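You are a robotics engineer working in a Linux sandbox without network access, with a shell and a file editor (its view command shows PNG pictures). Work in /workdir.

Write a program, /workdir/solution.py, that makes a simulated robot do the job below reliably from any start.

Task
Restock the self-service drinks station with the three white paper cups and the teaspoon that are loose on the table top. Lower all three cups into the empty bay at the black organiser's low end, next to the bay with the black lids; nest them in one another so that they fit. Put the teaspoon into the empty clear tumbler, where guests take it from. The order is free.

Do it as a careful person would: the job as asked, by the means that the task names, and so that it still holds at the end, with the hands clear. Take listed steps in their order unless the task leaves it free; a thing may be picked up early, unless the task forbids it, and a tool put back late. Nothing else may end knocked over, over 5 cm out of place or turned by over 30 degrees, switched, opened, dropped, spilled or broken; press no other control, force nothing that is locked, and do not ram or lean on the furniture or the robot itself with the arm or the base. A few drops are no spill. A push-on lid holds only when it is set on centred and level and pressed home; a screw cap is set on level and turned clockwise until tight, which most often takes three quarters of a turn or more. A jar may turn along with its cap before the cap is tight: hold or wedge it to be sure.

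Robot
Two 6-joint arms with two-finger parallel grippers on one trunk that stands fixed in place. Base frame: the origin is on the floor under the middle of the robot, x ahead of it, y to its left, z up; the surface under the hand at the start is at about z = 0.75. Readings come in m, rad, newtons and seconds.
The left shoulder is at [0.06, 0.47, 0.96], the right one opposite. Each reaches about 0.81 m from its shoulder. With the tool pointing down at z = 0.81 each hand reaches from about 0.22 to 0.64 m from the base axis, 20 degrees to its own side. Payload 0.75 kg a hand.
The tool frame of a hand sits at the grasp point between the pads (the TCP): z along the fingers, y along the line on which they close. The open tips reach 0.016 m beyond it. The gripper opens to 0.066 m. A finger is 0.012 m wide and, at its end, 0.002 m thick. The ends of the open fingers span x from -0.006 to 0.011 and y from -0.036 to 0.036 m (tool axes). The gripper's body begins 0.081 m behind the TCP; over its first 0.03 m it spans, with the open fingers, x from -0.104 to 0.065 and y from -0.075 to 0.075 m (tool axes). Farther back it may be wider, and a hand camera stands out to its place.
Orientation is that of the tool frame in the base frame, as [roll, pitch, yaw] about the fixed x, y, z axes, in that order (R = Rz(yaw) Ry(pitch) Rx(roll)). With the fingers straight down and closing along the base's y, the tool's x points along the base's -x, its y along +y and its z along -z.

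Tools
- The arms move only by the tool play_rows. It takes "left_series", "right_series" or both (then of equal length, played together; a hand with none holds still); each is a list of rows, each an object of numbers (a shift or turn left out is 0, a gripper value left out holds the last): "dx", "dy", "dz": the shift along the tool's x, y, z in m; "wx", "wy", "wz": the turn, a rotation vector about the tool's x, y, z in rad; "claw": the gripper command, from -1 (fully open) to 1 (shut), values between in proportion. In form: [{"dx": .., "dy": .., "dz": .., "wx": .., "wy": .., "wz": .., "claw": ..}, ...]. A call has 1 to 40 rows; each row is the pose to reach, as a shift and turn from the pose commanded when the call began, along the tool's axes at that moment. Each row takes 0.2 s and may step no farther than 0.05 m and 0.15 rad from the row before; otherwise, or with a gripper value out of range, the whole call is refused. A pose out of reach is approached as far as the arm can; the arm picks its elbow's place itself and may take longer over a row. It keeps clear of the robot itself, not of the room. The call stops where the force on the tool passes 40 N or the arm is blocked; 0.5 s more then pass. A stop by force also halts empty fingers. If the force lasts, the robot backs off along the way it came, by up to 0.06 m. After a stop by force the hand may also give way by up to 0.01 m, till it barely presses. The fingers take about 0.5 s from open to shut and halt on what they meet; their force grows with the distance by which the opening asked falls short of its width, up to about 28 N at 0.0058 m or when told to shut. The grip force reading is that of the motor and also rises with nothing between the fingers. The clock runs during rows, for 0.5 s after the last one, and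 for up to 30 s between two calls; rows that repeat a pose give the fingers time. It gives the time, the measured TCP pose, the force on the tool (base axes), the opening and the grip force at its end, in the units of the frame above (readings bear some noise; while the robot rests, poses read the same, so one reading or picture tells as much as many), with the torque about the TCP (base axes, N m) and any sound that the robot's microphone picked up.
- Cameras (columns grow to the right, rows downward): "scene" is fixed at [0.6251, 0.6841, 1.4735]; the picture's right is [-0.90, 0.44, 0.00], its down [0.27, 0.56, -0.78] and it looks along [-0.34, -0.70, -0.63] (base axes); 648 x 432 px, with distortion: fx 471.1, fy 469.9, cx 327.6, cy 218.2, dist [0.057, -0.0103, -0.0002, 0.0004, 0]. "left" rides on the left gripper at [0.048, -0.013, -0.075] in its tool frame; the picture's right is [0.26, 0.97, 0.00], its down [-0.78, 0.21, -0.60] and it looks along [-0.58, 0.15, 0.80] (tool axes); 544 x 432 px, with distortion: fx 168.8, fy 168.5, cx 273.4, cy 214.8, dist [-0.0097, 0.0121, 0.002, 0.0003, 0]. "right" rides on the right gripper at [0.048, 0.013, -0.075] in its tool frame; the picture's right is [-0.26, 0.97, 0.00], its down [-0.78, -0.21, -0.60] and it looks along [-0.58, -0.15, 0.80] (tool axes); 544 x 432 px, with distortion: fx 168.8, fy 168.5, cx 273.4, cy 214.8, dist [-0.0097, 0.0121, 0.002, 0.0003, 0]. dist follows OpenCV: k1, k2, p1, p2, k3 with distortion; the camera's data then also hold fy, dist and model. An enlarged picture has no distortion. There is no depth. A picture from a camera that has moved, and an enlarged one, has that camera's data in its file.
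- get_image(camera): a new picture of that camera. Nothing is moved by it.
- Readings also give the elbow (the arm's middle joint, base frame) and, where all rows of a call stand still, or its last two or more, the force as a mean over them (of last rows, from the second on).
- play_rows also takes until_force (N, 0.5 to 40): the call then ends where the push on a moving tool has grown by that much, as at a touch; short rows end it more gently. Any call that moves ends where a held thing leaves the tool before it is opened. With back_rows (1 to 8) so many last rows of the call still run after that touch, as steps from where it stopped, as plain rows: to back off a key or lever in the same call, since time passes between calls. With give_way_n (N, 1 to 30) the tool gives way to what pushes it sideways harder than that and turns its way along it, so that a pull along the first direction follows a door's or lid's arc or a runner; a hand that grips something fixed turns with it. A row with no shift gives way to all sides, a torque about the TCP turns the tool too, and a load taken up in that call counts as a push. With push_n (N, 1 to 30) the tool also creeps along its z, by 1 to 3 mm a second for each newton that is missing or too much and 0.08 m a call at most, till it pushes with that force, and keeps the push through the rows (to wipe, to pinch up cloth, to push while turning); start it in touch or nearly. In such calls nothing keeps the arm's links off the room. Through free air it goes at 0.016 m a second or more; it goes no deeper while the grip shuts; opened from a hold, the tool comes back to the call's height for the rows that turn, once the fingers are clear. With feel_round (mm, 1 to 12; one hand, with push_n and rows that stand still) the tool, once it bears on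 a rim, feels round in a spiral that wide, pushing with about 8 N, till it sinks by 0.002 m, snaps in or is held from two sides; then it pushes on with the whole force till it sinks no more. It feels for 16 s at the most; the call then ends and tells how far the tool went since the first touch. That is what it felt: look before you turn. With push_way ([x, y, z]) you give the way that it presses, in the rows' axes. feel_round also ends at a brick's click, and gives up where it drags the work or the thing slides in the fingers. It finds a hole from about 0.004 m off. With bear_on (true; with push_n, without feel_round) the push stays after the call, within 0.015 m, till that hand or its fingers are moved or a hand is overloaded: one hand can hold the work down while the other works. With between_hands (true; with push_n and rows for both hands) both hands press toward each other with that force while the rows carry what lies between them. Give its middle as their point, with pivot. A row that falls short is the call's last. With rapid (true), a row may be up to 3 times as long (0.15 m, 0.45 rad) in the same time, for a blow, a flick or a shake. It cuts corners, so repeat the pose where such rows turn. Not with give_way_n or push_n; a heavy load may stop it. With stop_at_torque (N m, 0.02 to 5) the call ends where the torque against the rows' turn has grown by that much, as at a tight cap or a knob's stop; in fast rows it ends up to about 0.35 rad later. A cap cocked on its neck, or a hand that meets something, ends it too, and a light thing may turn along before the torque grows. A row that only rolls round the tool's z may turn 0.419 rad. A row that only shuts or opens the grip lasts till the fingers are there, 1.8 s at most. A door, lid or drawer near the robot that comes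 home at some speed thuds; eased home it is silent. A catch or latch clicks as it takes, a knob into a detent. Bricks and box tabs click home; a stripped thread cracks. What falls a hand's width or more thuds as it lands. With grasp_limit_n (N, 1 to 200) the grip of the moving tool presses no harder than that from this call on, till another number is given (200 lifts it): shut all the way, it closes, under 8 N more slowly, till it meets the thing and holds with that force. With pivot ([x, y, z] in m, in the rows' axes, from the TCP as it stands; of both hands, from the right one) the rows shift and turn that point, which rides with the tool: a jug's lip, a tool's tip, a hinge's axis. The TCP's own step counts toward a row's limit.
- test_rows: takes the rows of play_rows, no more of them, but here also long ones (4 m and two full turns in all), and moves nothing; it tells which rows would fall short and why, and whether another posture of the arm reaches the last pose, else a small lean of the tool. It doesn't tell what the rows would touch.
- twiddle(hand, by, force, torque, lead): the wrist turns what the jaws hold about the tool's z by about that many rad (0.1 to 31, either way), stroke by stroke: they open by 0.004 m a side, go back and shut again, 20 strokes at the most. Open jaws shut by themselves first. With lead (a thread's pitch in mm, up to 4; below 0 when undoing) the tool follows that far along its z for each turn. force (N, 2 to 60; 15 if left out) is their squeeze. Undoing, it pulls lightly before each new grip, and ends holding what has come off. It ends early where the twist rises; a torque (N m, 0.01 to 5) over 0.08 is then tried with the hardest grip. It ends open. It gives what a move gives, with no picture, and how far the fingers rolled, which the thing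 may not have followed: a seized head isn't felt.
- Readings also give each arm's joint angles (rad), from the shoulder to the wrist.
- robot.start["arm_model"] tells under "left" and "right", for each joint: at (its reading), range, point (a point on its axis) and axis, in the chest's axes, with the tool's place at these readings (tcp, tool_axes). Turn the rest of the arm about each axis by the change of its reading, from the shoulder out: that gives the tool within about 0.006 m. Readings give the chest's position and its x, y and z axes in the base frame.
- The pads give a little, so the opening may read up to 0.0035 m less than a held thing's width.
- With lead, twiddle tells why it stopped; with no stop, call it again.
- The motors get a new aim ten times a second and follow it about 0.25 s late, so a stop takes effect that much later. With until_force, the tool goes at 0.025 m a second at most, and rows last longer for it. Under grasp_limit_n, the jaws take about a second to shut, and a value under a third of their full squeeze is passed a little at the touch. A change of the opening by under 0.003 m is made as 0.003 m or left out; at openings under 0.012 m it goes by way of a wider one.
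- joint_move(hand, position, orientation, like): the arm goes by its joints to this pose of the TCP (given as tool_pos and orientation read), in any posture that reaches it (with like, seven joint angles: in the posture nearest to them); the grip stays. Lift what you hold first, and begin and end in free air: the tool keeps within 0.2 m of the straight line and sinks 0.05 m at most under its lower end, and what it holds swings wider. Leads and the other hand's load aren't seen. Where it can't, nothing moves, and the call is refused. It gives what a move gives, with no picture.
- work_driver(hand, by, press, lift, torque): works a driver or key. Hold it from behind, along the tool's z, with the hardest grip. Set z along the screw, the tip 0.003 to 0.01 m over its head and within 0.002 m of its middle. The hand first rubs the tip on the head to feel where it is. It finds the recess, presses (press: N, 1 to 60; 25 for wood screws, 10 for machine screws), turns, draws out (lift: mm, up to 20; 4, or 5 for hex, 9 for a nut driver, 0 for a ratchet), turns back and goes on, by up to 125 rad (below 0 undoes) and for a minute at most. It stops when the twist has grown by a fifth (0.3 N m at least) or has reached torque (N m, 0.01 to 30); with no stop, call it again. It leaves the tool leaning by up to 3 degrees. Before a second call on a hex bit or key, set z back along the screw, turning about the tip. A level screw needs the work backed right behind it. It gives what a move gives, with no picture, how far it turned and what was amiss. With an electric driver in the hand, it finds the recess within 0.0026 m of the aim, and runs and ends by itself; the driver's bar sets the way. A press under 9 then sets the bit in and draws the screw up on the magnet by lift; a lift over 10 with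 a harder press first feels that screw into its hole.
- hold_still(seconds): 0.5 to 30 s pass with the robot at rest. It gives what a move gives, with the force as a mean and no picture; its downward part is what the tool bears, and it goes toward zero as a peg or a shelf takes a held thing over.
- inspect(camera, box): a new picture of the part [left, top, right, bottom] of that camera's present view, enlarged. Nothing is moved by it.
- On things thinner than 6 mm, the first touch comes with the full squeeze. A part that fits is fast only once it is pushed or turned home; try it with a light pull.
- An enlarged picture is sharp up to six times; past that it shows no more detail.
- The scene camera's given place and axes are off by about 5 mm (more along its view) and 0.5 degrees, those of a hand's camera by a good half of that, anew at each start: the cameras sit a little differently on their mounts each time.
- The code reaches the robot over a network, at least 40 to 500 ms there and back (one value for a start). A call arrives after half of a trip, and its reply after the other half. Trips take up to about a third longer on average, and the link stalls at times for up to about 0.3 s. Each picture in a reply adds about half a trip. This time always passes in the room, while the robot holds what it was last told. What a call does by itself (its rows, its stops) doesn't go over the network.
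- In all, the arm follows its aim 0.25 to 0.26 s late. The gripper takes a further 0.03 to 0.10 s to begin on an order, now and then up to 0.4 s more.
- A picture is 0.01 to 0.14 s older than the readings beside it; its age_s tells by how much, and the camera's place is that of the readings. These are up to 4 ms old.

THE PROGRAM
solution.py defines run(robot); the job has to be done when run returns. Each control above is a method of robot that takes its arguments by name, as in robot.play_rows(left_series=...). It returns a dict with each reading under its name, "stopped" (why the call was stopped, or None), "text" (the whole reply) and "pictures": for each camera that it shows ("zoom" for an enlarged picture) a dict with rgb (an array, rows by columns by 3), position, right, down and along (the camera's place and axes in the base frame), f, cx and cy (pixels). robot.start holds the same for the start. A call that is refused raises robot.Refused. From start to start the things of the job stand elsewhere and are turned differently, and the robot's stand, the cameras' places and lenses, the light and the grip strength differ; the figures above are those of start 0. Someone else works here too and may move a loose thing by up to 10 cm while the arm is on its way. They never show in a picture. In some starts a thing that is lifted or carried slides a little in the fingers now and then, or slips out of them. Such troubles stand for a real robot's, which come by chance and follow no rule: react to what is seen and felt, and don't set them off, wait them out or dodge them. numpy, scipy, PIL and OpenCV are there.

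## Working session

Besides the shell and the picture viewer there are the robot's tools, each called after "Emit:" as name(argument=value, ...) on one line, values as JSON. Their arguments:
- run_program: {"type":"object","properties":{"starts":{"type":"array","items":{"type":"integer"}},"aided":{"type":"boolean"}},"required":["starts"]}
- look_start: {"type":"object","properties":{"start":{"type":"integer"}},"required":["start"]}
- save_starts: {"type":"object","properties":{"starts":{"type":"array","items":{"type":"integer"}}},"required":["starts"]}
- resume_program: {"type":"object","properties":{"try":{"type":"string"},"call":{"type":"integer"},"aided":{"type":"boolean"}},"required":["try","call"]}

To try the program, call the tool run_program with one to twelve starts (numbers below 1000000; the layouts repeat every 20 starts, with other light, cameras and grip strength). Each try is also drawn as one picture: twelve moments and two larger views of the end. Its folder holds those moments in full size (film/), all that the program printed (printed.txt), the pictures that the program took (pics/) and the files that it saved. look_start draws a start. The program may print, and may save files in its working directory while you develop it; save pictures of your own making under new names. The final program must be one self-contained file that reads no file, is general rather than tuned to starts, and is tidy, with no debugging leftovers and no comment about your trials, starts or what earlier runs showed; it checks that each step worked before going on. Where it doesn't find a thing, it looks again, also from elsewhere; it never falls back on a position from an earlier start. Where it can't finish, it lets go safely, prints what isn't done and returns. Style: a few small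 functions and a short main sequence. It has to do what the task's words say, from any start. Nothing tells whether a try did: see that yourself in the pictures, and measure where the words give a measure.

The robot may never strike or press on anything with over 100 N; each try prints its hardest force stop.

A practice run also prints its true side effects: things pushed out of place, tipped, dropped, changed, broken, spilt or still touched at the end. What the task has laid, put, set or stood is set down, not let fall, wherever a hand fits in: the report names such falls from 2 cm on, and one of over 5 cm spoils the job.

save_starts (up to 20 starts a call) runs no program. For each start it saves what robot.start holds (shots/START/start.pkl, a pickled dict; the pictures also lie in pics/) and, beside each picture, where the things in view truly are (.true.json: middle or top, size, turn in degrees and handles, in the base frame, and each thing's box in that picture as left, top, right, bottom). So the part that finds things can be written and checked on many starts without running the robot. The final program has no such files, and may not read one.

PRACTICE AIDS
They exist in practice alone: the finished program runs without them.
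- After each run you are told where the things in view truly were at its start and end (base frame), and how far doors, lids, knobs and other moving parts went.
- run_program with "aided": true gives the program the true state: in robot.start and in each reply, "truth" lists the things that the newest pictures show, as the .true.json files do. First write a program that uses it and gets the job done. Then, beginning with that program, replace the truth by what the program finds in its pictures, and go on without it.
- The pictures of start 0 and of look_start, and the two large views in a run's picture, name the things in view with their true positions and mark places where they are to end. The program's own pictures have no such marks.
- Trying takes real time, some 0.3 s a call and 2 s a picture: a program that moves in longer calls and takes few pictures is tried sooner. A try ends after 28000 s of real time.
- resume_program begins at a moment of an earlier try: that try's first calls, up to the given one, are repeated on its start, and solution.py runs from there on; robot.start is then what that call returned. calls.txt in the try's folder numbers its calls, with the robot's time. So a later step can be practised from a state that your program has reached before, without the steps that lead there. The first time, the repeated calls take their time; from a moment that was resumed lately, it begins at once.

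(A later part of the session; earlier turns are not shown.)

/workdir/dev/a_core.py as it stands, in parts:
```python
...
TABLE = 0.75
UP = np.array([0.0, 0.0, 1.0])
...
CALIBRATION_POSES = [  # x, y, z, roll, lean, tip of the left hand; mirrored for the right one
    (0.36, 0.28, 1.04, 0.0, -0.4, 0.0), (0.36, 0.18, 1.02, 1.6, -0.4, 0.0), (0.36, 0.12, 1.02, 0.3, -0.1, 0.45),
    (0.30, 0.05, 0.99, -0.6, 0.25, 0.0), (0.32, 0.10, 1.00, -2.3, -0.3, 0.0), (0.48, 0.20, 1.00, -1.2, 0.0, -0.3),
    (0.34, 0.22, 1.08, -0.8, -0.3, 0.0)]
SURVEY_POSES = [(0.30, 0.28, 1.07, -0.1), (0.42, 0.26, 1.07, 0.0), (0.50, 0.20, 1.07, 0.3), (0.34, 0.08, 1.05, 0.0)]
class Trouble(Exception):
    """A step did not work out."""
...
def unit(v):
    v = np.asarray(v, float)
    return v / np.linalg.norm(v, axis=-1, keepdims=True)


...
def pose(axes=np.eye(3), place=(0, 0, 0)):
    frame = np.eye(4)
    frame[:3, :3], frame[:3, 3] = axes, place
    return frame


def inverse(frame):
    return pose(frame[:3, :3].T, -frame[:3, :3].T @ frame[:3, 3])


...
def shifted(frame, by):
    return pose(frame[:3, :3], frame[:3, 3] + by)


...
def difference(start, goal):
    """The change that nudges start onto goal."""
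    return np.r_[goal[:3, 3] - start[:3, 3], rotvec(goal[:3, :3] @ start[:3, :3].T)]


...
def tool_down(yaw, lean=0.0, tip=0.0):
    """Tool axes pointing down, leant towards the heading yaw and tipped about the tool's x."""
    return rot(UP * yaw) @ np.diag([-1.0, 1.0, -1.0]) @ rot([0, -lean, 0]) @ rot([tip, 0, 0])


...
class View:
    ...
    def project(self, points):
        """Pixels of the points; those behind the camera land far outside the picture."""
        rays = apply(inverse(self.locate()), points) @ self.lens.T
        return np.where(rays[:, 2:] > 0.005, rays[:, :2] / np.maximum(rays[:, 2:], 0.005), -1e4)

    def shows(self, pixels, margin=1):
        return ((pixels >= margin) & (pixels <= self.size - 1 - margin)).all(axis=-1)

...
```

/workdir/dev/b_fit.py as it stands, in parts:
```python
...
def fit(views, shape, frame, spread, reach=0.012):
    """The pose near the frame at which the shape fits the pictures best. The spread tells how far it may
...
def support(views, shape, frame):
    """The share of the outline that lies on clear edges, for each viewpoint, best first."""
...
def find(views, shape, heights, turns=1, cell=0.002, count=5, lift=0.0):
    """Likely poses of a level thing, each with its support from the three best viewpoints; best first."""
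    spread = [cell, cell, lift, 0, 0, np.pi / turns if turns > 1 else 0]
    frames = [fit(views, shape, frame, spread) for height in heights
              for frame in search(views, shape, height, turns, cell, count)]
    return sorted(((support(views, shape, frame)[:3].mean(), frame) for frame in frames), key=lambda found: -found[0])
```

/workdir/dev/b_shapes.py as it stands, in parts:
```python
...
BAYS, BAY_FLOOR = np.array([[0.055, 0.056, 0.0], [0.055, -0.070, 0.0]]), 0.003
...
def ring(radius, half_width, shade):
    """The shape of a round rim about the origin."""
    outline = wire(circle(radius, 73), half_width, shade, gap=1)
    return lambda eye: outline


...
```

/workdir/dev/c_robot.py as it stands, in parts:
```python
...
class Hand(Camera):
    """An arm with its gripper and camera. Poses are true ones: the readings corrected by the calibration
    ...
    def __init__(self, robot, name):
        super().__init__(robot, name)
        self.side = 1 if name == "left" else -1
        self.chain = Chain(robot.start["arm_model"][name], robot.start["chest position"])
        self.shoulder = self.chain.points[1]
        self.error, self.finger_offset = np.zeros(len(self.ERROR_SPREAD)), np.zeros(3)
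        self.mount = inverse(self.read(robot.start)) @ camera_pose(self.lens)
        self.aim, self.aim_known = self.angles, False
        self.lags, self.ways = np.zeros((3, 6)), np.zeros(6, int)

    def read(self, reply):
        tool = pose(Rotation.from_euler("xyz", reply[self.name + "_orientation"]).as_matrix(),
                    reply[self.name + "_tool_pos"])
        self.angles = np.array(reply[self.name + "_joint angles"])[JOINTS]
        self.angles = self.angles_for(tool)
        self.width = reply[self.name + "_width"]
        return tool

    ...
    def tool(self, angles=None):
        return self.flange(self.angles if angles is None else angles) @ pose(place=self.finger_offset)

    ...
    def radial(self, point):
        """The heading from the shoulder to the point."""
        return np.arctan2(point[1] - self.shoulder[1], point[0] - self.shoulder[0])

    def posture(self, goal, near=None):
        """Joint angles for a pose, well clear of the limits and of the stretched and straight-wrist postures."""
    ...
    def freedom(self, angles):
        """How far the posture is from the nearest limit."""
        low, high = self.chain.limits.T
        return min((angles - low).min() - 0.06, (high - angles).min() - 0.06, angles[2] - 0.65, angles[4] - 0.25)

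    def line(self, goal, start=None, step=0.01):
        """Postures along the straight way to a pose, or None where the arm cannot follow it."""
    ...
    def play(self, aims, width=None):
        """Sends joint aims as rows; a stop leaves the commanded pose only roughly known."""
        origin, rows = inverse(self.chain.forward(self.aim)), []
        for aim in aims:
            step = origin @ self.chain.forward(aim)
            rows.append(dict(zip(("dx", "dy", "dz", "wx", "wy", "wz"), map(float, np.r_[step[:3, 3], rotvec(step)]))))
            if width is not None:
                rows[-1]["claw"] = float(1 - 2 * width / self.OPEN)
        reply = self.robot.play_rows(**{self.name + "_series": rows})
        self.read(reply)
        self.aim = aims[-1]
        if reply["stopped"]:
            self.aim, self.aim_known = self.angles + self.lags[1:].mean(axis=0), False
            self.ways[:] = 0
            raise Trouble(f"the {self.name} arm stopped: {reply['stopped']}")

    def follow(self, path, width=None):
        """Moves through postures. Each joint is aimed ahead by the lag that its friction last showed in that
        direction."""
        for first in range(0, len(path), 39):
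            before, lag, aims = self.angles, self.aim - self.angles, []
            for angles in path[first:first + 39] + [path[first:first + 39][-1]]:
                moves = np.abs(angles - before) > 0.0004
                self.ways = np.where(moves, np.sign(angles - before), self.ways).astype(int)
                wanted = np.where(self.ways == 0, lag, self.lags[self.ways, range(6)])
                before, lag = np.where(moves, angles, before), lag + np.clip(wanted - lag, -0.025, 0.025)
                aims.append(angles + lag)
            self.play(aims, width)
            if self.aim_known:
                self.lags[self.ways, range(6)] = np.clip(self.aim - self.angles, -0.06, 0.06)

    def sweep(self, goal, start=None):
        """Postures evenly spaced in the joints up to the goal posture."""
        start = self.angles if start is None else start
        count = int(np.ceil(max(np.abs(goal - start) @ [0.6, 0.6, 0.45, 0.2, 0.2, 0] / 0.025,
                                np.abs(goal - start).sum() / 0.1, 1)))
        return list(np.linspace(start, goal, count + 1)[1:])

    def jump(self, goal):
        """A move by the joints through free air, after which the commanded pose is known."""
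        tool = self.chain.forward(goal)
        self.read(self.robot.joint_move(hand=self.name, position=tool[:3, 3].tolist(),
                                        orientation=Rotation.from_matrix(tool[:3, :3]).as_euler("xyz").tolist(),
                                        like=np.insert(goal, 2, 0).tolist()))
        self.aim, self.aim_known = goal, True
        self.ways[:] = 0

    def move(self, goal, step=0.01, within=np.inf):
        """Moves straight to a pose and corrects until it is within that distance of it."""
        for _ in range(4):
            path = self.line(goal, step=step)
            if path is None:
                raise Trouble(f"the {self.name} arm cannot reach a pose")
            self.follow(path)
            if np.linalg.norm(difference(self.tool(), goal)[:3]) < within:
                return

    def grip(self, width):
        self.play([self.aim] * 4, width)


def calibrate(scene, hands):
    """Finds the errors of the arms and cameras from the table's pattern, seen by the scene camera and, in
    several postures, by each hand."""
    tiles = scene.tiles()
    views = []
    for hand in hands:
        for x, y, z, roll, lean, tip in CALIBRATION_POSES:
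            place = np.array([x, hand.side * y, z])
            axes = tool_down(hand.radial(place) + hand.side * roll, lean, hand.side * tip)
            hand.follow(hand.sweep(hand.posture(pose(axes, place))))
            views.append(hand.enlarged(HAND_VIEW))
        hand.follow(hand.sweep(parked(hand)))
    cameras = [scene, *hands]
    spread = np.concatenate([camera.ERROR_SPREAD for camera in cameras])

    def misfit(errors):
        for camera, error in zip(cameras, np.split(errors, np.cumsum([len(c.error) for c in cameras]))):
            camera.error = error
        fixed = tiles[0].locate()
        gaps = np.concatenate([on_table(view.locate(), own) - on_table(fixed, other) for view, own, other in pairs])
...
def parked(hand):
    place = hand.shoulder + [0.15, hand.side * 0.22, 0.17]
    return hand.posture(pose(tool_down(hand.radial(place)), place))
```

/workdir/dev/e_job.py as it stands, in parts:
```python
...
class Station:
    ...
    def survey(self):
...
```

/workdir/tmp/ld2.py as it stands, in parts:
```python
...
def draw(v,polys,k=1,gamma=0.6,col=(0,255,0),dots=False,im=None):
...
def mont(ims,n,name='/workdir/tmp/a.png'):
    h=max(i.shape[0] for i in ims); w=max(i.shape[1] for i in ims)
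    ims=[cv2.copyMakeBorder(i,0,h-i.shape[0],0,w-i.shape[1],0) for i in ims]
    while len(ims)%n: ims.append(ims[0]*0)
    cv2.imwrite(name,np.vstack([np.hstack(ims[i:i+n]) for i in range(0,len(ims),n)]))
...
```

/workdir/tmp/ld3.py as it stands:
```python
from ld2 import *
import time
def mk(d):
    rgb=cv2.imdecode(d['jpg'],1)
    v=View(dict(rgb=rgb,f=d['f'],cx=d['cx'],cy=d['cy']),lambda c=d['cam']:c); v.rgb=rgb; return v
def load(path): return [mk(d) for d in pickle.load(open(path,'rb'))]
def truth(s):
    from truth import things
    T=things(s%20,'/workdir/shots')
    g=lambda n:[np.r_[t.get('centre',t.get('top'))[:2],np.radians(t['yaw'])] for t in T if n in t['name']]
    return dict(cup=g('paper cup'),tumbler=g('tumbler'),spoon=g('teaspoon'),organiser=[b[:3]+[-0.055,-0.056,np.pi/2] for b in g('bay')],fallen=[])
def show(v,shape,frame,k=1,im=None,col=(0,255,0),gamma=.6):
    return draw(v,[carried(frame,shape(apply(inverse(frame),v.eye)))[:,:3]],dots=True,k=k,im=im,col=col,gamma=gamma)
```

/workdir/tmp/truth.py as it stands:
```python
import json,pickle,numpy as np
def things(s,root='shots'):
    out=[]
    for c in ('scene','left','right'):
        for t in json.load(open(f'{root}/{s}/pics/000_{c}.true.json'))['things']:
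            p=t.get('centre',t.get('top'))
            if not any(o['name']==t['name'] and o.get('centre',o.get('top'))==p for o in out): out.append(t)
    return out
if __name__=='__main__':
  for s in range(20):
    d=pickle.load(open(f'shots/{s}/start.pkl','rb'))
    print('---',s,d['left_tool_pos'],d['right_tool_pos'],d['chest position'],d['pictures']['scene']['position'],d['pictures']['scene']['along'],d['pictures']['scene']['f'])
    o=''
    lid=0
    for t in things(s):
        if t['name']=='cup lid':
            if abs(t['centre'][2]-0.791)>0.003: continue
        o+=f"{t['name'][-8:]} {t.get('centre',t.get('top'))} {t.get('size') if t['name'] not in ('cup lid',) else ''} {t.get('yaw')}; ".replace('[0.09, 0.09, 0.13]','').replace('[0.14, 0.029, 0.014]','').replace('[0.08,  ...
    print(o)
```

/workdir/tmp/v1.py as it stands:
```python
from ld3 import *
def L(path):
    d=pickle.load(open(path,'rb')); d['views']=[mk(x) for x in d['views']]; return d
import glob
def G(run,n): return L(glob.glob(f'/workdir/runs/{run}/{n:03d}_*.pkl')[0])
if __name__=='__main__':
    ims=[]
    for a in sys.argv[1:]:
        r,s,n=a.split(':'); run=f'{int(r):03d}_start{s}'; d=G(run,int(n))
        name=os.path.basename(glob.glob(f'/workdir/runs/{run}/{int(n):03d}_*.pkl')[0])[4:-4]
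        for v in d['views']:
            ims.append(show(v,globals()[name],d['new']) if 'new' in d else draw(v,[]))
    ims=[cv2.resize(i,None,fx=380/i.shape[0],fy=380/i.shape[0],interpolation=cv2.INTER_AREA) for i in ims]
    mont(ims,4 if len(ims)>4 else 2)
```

```bash
cd /workdir; rm -rf tmp/dev_v2; cp -r dev tmp/dev_v2
python - <<'E'
import re
p='/workdir/dev/c_robot.py'; s=open(p).read()
def rep(a,b):
    global s
    assert s.count(a)==1,(a,s.count(a)); s=s.replace(a,b)
rep("self.aim, self.aim_known = self.angles, False\n        self.lags, self.ways = np.zeros((3, 6)), np.zeros(6, int)","self.aim, self.lags, self.ways = self.angles, np.zeros((3, 6)), np.zeros(6, int)")
rep("angles[2] - 0.65","angles[2] - 0.8")
rep('''            self.aim, self.aim_known = self.angles + self.lags[1:].mean(axis=0), False
            self.ways[:] = 0
''','''            self.aim, self.ways[:] = self.angles, 0
''')
rep('''            if self.aim_known:
                self.lags[self.ways, range(6)] = np.clip(self.aim - self.angles, -0.06, 0.06)
''','''            self.lags[self.ways, range(6)] = np.clip(self.aim - self.angles, -0.06, 0.06)
''')
rep('''        self.aim, self.aim_known = goal, True
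        self.ways[:] = 0
''','''        self.aim, self.ways[:] = goal, 0

    def roam(self, goal):
        """Goes to a posture high above the table, with the fingers open."""
        try:
            self.follow(self.sweep(goal), self.OPEN)
        except Trouble:
            self.jump(goal)
''')
a=s.index("    def move(self, goal"); b=s.index("    def grip(self")
s=s[:a]+'''    def move(self, goal, step=0.01):
        """Moves straight to a pose."""
        path = self.line(goal, step=step)
        if path is None:
            raise Trouble(f"the {self.name} arm cannot reach a pose")
        self.follow(path)

    def settle(self, goal, approach):
        """Comes in from the approach offset in stretches, each making up for the error of the one before."""
        for part in (0.4, 0):
            self.move(shifted(goal, part * approach), step=0.004)
        if difference(goal, self.tool())[:3] @ unit(approach) > 0.002:
            self.move(goal)

'''+s[b:]
rep("hand.follow(hand.sweep(hand.posture(pose(axes, place))))","hand.roam(hand.posture(pose(axes, place)))")
rep("hand.follow(hand.sweep(parked(hand)))","hand.roam(parked(hand))")
open(p,'w').write(s)
E
cat > tmp/q1.py <<'E'
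from ld3 import *
class R: start=pickle.load(open('/workdir/shots/0/start.pkl','rb'))
for h in (Hand(R,'left'),Hand(R,'right')):
    for x, y, z, roll, lean, tip in CALIBRATION_POSES:
        place = np.array([x, h.side * y, z]); q=h.posture(pose(tool_down(h.radial(place) + h.side * roll, lean, h.side * tip),place)); print(q, q is not None and round(h.freedom(q),2))
    for x,y,z,lean in SURVEY_POSES:
        q=h.posture(pose(tool_down(0, lean), [x, h.side * y, z])); print('s',q, q is not None and round(h.freedom(q),2))
    print(parked(h), h.chain.limits.T)
E
cd tmp; python q1.py; python p2.py 2 6 7 15
```

```text
[ 0.56  0.25  1.35 -0.    1.93 -0.  ] 0.21
[0.58 0.22 1.47 0.4  1.52 1.38] 0.62
[0.67 0.36 1.28 0.46 1.55 0.11] 0.48
[ 0.99  0.31  1.41  0.16  1.23 -0.7 ] 0.61
[ 1.06  0.21  1.54 -0.26  1.23 -2.13] 0.74
[ 0.62  0.31  1.39 -0.13  1.17 -1.12] 0.59
[ 0.83  0.21  1.26 -0.2   1.9  -0.74] 0.24
s [ 0.63 -0.12  1.68  0.06  1.66  0.63] 0.47
s [0.53 0.2  1.28 0.   1.66 0.53] 0.48
s [ 0.62  0.4   1.02 -0.17  1.48  0.61] 0.22
s [0.95 0.45 0.97 0.   1.72 0.95] 0.17
[-0.97 -0.28  1.64 -0.    1.79 -0.  ] [[-3.05 -1.82  0.03 -3.05 -1.83 -3.05]
 [ 3.05  1.22  3.11  3.05  2.2   3.05]]
[ 0.56  0.25  1.35 -0.    1.93 -0.  ] 0.21
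[0.58 0.22 1.47 0.4  1.52 1.38] 0.62
[0.67 0.36 1.28 0.46 1.55 0.11] 0.48
[ 0.99  0.31  1.41  0.16  1.23 -0.7 ] 0.61
[ 1.06  0.21  1.53 -0.26  1.23 -2.13] 0.73
[ 0.62  0.31  1.39 -0.13  1.17 -1.12] 0.59
[ 0.83  0.21  1.26 -0.2   1.9  -0.74] 0.24
s [ 0.63 -0.12  1.68  0.06  1.66  0.63] 0.47
s [0.53 0.2  1.28 0.   1.66 0.53] 0.48
s [ 0.62  0.4   1.02 -0.17  1.48  0.61] 0.22
s [0.95 0.45 0.97 0.   1.72 0.95] 0.17
[-0.97 -0.28  1.64  0.    1.79 -0.  ] [[-3.05 -1.82  0.03 -3.05 -1.83 -3.05]
 [ 3.05  1.22  3.11  3.05  2.2   3.05]]
2 0 left 0.45 [ 0.87  0.28  1.9  -0.55  0.82  1.2 ] [ 0.45  0.57  1.4   0.24  0.77 -0.76] 0.33 [17, 36, 5] 1.6
2 1 left 0.45 [ 0.55  0.16  2.09 -0.58  0.74  1.19] [ 0.45  0.55  1.37  0.23  0.82 -0.74] 0.23 [17, 35, 1] 1.9
2 2 left 0.45 [ 1.13  0.18  2.05 -0.49  1.1   1.89] [ 0.45  0.53  1.35  0.22  0.86 -0.73] 0.17 [20, 51, 4] 2.9
2 3 right 0.25 [ 1.14  0.86  1.22  0.23  1.19 -1.25] [ 0.24  0.69  1.86  1.91  1.05 -2.49] 0.28 [19, 62, 8] 0.2
6 0 left 0.45 [ 0.79  0.34  1.8  -0.46  0.71  0.82] [ 0.45  0.57  1.4   0.24  0.77 -0.76] 0.33 [16, 29, 5] 1.7
6 1 left 0.45 [ 0.66  0.17  2.07 -0.58  0.79  1.29] [ 0.45  0.55  1.37  0.23  0.82 -0.74] 0.23 [17, 38, 1] 1.9
6 2 left 0.45 [ 1.12  0.18  2.05 -0.49  1.1   1.89] [ 0.45  0.53  1.35  0.22  0.86 -0.73] 0.17 [20, 51, 4] 2.9
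6 3 left 0.0 [0.82 0.83 1.27 0.   1.04 2.09] [ 0.87  1.08  0.88  1.41  0.4  -1.59] -0.07 [19, 54, 9] 1.1
7 0 left 0.45 [ 0.8   0.4   1.7  -0.45  0.75  0.8 ] [ 0.45  0.57  1.4   0.24  0.77 -0.76] 0.33 [16, 27, 5] 1.6
7 1 left 0.45 [ 0.64  0.22  1.99 -0.57  0.81  1.26] [ 0.45  0.55  1.37  0.23  0.82 -0.74] 0.23 [17, 36, 1] 2.0
7 2 left 0.45 [ 1.06  0.26  1.92 -0.49  1.11  1.82] [ 0.45  0.53  1.35  0.22  0.86 -0.73] 0.17 [20, 48, 4] 2.9
7 3 left 0.0 [0.89 0.56 1.82 0.   0.77 1.05] [ 0.88  1.05  0.95 -1.52  0.32  1.66] -0.05 [19, 34, 9] 1.1
15 0 left 0.45 [ 0.81  0.4   1.7  -0.45  0.75  0.82] [ 0.45  0.57  1.4   0.24  0.77 -0.76] 0.33 [16, 28, 5] 1.8
15 1 left 0.45 [ 0.6   0.17  2.07 -0.58  0.77  1.24] [ 0.45  0.55  1.37  0.23  0.82 -0.74] 0.23 [17, 36, 1] 1.9
15 2 left 0.45 [ 0.98  0.06  2.21 -0.54  1.    1.8 ] [ 0.45  0.53  1.35  0.22  0.86 -0.73] 0.17 [20, 52, 4] 2.8
15 3 left 0.2 [0.81 0.96 1.01 0.05 0.97 1.32] [ 1.05  1.1   0.84 -1.38  0.28  1.58] -0.11 [20, 25, 9] 0.4
```

```bash
cd /workdir/tmp; cat > u4.py <<'E'
from v1 import *
for run in sorted(glob.glob('/workdir/runs/007_start*')):
    if run.endswith('start5'): continue
    V=L(sorted(glob.glob(run+'/*survey.pkl'))[0])['views']
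    o=find(V, organiser, [TABLE], turns=90, cell=0.004, count=3)
    lids=[fit(V, lid_rim, o[0][1] @ pose(place=bay + 0.042 * UP), [0.005, 0.005, 0.004, 0, 0, 0]) for bay in BAYS]
    print(run[-8:],round(o[0][0],2),round(o[1][0],2),[support(V,lid_rim,f)[:4] for f in lids],(inverse(o[0][1])@lids[1])[:3,3]*1000,flush=True)
E
python u4.py
```

```text
7_start0 0.63 0.24 [array([0.22, 0.19, 0.1 , 0.04]), array([0.65, 0.49, 0.43, 0.39])] [ 57.48 -71.09  37.48]
7_start1 0.52 0.21 [array([0.17, 0.14, 0.07, 0.03]), array([0.22, 0.17, 0.15, 0.15])] [ 71.17 -65.49  60.79]
_start10 0.68 0.28 [array([0.22, 0.11, 0.07, 0.03]), array([0.51, 0.5 , 0.46, 0.44])] [ 56.2  -71.03  38.79]
_start11 0.68 0.28 [array([0.18, 0.1 , 0.1 , 0.06]), array([0.62, 0.6 , 0.57, 0.47])] [ 55.82 -71.07  38.28]
7_start2 0.54 0.26 [array([0.17, 0.17, 0.15, 0.07]), array([0.42, 0.26, 0.26, 0.26])] [ 50.27 -63.68  52.15]
7_start3 0.43 0.25 [array([0.22, 0.04, 0.01, 0.  ]), array([0.44, 0.42, 0.4 , 0.38])] [ 55.25 -71.22  39.55]
7_start4 0.71 0.25 [array([0.21, 0.11, 0.08, 0.03]), array([0.64, 0.53, 0.46, 0.44])] [ 56.95 -70.6   37.56]
7_start6 0.68 0.29 [array([0.19, 0.17, 0.15, 0.15]), array([0.64, 0.54, 0.43, 0.24])] [ 56.06 -71.57  37.36]
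7_start7 0.6 0.27 [array([0.11, 0.1 , 0.03, 0.03]), array([0.69, 0.61, 0.58, 0.31])] [ 56.74 -70.38  37.12]
7_start8 0.52 0.23 [array([0.14, 0.1 , 0.03, 0.01]), array([0.65, 0.54, 0.5 , 0.31])] [ 55.78 -70.34  36.92]
7_start9 0.49 0.23 [array([0.25, 0.21, 0.12, 0.  ]), array([0.71, 0.57, 0.44, 0.36])] [ 54.89 -71.11  39.9 ]
```

```bash
cd /workdir/tmp; cat > u5.py <<'E'
from ld3 import *
for s in range(20):
    T=truth(s); print(s,'org',T['organiser'][0][:2],'tum',T['tumbler'][0][:2],'spoon',T['spoon'][0],'cups',np.array(T['cup'])[:,:2].ravel())
from truth import things
for s in (0,5,13):
    print(s,[(t['name'],np.round(t.get('centre',t.get('top')),2).tolist()) for t in things(s,'/workdir/shots')])
E
python u5.py
```

```text
0 org [0.54 0.11] tum [ 0.48 -0.2 ] spoon [ 0.35 -0.04  3.07] cups [0.45 0.17 0.42 0.31 0.25 0.21]
1 org [0.54 0.16] tum [ 0.59 -0.12] spoon [ 0.27 -0.05  0.82] cups [0.44 0.18 0.35 0.36 0.29 0.23]
2 org [0.54 0.16] tum [ 0.5 -0.2] spoon [ 0.24 -0.01 -0.84] cups [0.39 0.23 0.42 0.37 0.25 0.25]
3 org [0.54 0.11] tum [ 0.6  -0.14] spoon [ 0.28 -0.12 -2.18] cups [0.39 0.13 0.41 0.28 0.26 0.26]
4 org [0.54 0.11] tum [ 0.55 -0.24] spoon [0.44 0.04 0.72] cups [0.47 0.15 0.42 0.28 0.25 0.2 ]
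5 org [0.54 0.11] tum [ 0.58 -0.1 ] spoon [ 0.36 -0.04  1.99] cups [0.42 0.14 0.41 0.29 0.27 0.21]
6 org [0.54 0.16] tum [ 0.47 -0.13] spoon [ 0.41  0.07 -1.87] cups [0.45 0.22 0.4  0.34 0.26 0.25]
7 org [0.54 0.16] tum [ 0.56 -0.05] spoon [ 0.3   0.14 -2.98] cups [0.46 0.2  0.42 0.33 0.29 0.23]
8 org [0.54 0.16] tum [ 0.59 -0.07] spoon [0.25 0.02 0.66] cups [0.47 0.21 0.42 0.35 0.25 0.27]
9 org [0.54 0.11] tum [ 0.6  -0.15] spoon [ 0.28 -0.13 -1.97] cups [0.44 0.17 0.42 0.31 0.28 0.21]
10 org [0.54 0.11] tum [ 0.6  -0.15] spoon [ 0.36 -0.15 -0.35] cups [0.44 0.17 0.37 0.29 0.24 0.21]
11 org [0.54 0.11] tum [ 0.52 -0.19] spoon [ 0.39 -0.1  -3.07] cups [0.45 0.12 0.4  0.27 0.26 0.22]
12 org [0.54 0.11] tum [ 0.55 -0.21] spoon [0.24 0.06 1.38] cups [0.44 0.16 0.4  0.32 0.23 0.27]
13 org [0.54 0.16] tum [ 0.5  -0.15] spoon [ 0.31 -0.1  -2.5 ] cups [0.45 0.17 0.42 0.33 0.26 0.25]
14 org [0.54 0.11] tum [ 0.55 -0.22] spoon [ 0.23  0.02 -1.22] cups [0.41 0.13 0.34 0.31 0.28 0.16]
15 org [0.54 0.16] tum [ 0.47 -0.15] spoon [ 0.45  0.02 -2.6 ] cups [0.46 0.2  0.41 0.36 0.28 0.31]
16 org [0.54 0.11] tum [ 0.6  -0.09] spoon [ 0.34 -0.11 -2.3 ] cups [0.44 0.15 0.4  0.3  0.28 0.29]
17 org [0.54 0.16] tum [ 0.51 -0.1 ] spoon [ 0.32 -0.03 -2.98] cups [0.45 0.2  0.4  0.35 0.29 0.29]
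18 org [0.54 0.11] tum [ 0.47 -0.25] spoon [ 0.41  0.01 -0.26] cups [0.42 0.13 0.41 0.28 0.25 0.27]
19 org [0.54 0.11] tum [ 0.61 -0.14] spoon [ 0.29  0.02 -1.54] cups [0.41 0.14 0.42 0.3  0.27 0.2 ]
0 [('paper cup', [0.45, 0.17, 0.82]), ('front left organiser bay', [0.6, 0.16, 0.75]), ('paper cup', [0.42, 0.31, 0.82]), ('paper cup', [0.25, 0.21, 0.82]), ('teaspoon', [0.35, -0.04, 0.76]), ('tumbler', [0.48, -0.2, 0.8]), ('cup lid', [0.6, 0.04, 0.79]), ('cup lid', [0.6, 0.04, 0.78]), ('cup lid', [0.6, 0.04, 0.78]), ('cup lid', [0.31, 0.48, 0.78])]
5 [('paper cup', [0.42, 0.14, 0.82]), ('front left organiser bay', [0.6, 0.16, 0.75]), ('paper cup', [0.42, 0.29, 0.82]), ('paper cup', [0.27, 0.21, 0.82]), ('teaspoon', [0.36, -0.04, 0.76]), ('tumbler', [0.58, -0.1, 0.8]), ('cup lid', [0.31, 0.48, 0.78]), ('cup lid', [0.31, 0.48, 0.77]), ('cup lid', [0.31, 0.48, 0.77]), ('plastic bag', [0.38, 0.5, 0.77]), ('wooden tray', [0.38, 0.49, 0.76]), ('cup lid', [0.44, 0.51, 0.78]), ('cup lid', [0.44, 0.51, 0.78]), ('cup lid', [0.44, 0.51, 0.77]), ('cup lid', [0.44, 0.51, 0.77]), ('cup lid', [0.6, 0.04, 0.79])]
13 [('paper cup', [0.45, 0.18, 0.82]), ('front left organiser bay', [0.6, 0.21, 0.75]), ('paper cup', [0.42, 0.33, 0.82]), ('paper cup', [0.26, 0.25, 0.82]), ('teaspoon', [0.31, -0.1, 0.76]), ('tumbler', [0.5, -0.15, 0.8]), ('cup lid', [0.44, 0.56, 0.78]), ('cup lid', [0.31, 0.53, 0.78]), ('cup lid', [0.44, 0.56, 0.78]), ('plastic bag', [0.38, 0.55, 0.77]), ('cup lid', [0.31, 0.53, 0.77]), ('cup lid', [0.44, 0.56, 0.77]), ('cup lid', [0.31, 0.53, 0.77]), ('cup lid', [0.44, 0.56, 0.77]), ('wooden tray', [0.38, 0.54, 0.76]), ('cup lid', [0.6, 0.09, 0.79])]
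```

```bash
cd /workdir/tmp; cat > u6.py <<'E'
from v1 import *
from truth import things
ims=[]
for s in (1,2,3):
    print([(t['name'],t.get('centre',t.get('top')),t.get('size')) for t in things(s,'/workdir/shots') if 'lid' in t['name'] and t.get('centre',t.get('top'))[0]>.55])
    V=L(sorted(glob.glob(f'/workdir/runs/007_start{s}/*survey.pkl'))[0])['views']
    o=find(V, organiser, [TABLE], turns=90, cell=0.004, count=3)[0][1]
    lid=o @ pose(place=BAYS[1] + 0.038 * UP)
    n=0
    for v in V:
        c=v.project(lid[:3,3][None])[0]
        if not v.shows(c,20) or n>=6: continue
        r=int(v.lens[0,0]*0.09/np.linalg.norm(v.eye-lid[:3,3]))
        im=draw(v,[],gamma=.45); im=cv2.copyMakeBorder(im,r,r,r,r,0)[int(c[1]):int(c[1])+2*r,int(c[0]):int(c[0])+2*r]
        ims.append(cv2.resize(im,(230,230))); n+=1
    while len(ims)%6: ims.append(ims[0]*0)
mont(ims,6)
E
python u6.py
```

```text
[]
[('cup lid', [0.596, 0.087, 0.791], [0.095, 0.095, 0.017])]
[('cup lid', [0.596, 0.037, 0.791], [0.095, 0.095, 0.017])]
```

View /workdir/tmp/a.png

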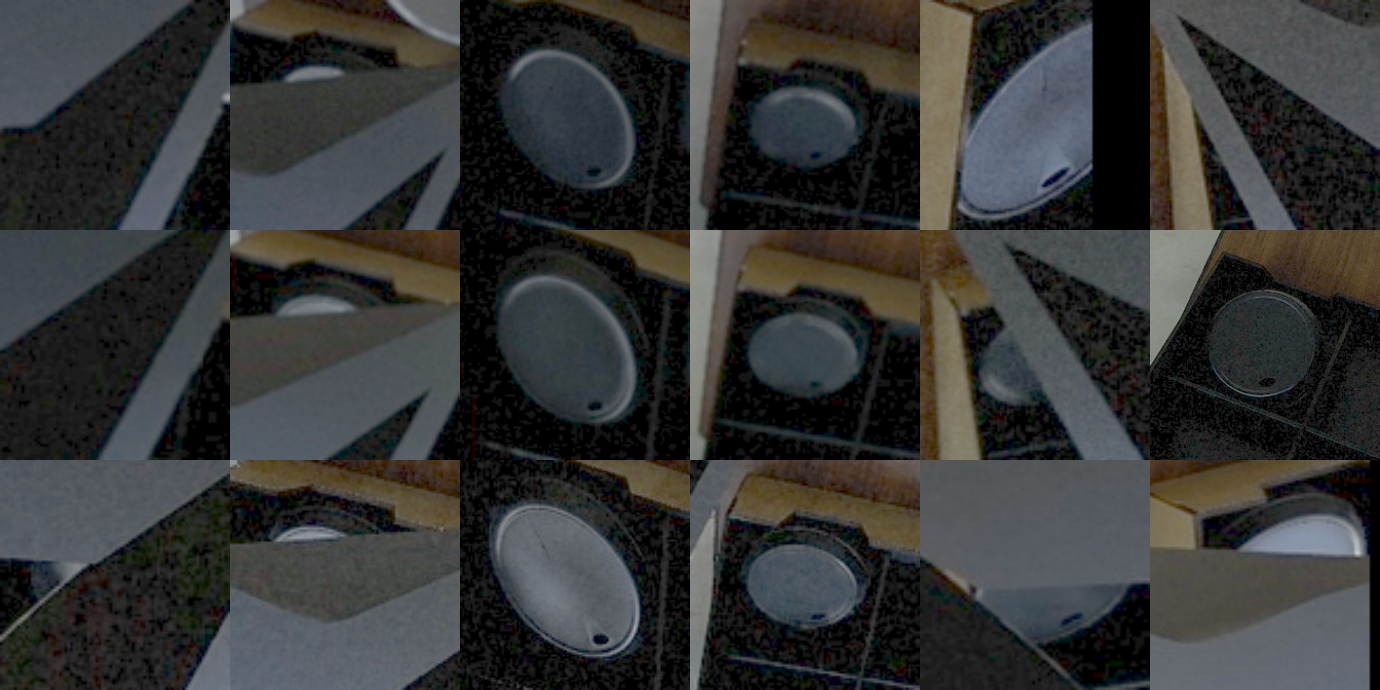

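```bash
cd /workdir/tmp; cat > u7.py <<'E'
from v1 import *
for s in (1,2,3,0,4,6,7,8,9,10,11):
    V=L(sorted(glob.glob(f'/workdir/runs/007_start{s}/*survey.pkl'))[0])['views']
    o=find(V, organiser, [TABLE], turns=90, cell=0.004, count=3)[0][1]
    out=[]
    for r in (0.0385,0.0395,0.0405,0.0415):
        sh=ring(r,0,0)
        F=[fit(V,sh,o@pose(place=b+0.049*UP),[0.004,0.004,0.002,0,0,0]) for b in BAYS]
        out+=[support(V,sh,f)[:3].mean() for f in F]
        if r==0.0395: p=(inverse(o)@F[1])[:3,3]*1000
    print(s,np.array(out),p,flush=True)
E
python u7.py
```

```text
1 [0.08 0.63 0.07 0.78 0.11 0.7  0.09 0.48] [ 55.25 -70.95  51.  ]
2 [0.06 0.5  0.08 0.75 0.08 0.81 0.08 0.6 ] [ 56.33 -71.55  49.99]
3 [0.14 0.79 0.1  0.93 0.17 0.87 0.15 0.62] [ 56.97 -70.61  48.7 ]
0 [0.15 0.8  0.16 0.94 0.14 0.91 0.13 0.72] [ 57.63 -71.17  49.83]
4 [0.07 0.9  0.07 0.98 0.07 0.8  0.07 0.69] [ 56.98 -70.58  48.4 ]
6 [0.09 0.81 0.09 0.95 0.1  0.78 0.09 0.57] [ 56.72 -70.56  49.94]
7 [0.07 0.65 0.1  0.83 0.07 0.83 0.1  0.58] [ 56.8  -70.    48.51]
8 [0.08 0.51 0.06 0.73 0.11 0.91 0.13 0.72] [ 54.16 -70.51  50.62]
9 [0.14 0.71 0.11 0.85 0.13 0.81 0.16 0.61] [ 55.89 -71.2   49.75]
10 [0.12 0.71 0.13 0.95 0.15 0.92 0.12 0.8 ] [ 57.52 -70.35  48.73]
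11 [0.11 0.67 0.11 0.94 0.1  0.89 0.12 0.74] [ 56.78 -70.32  48.86]
```

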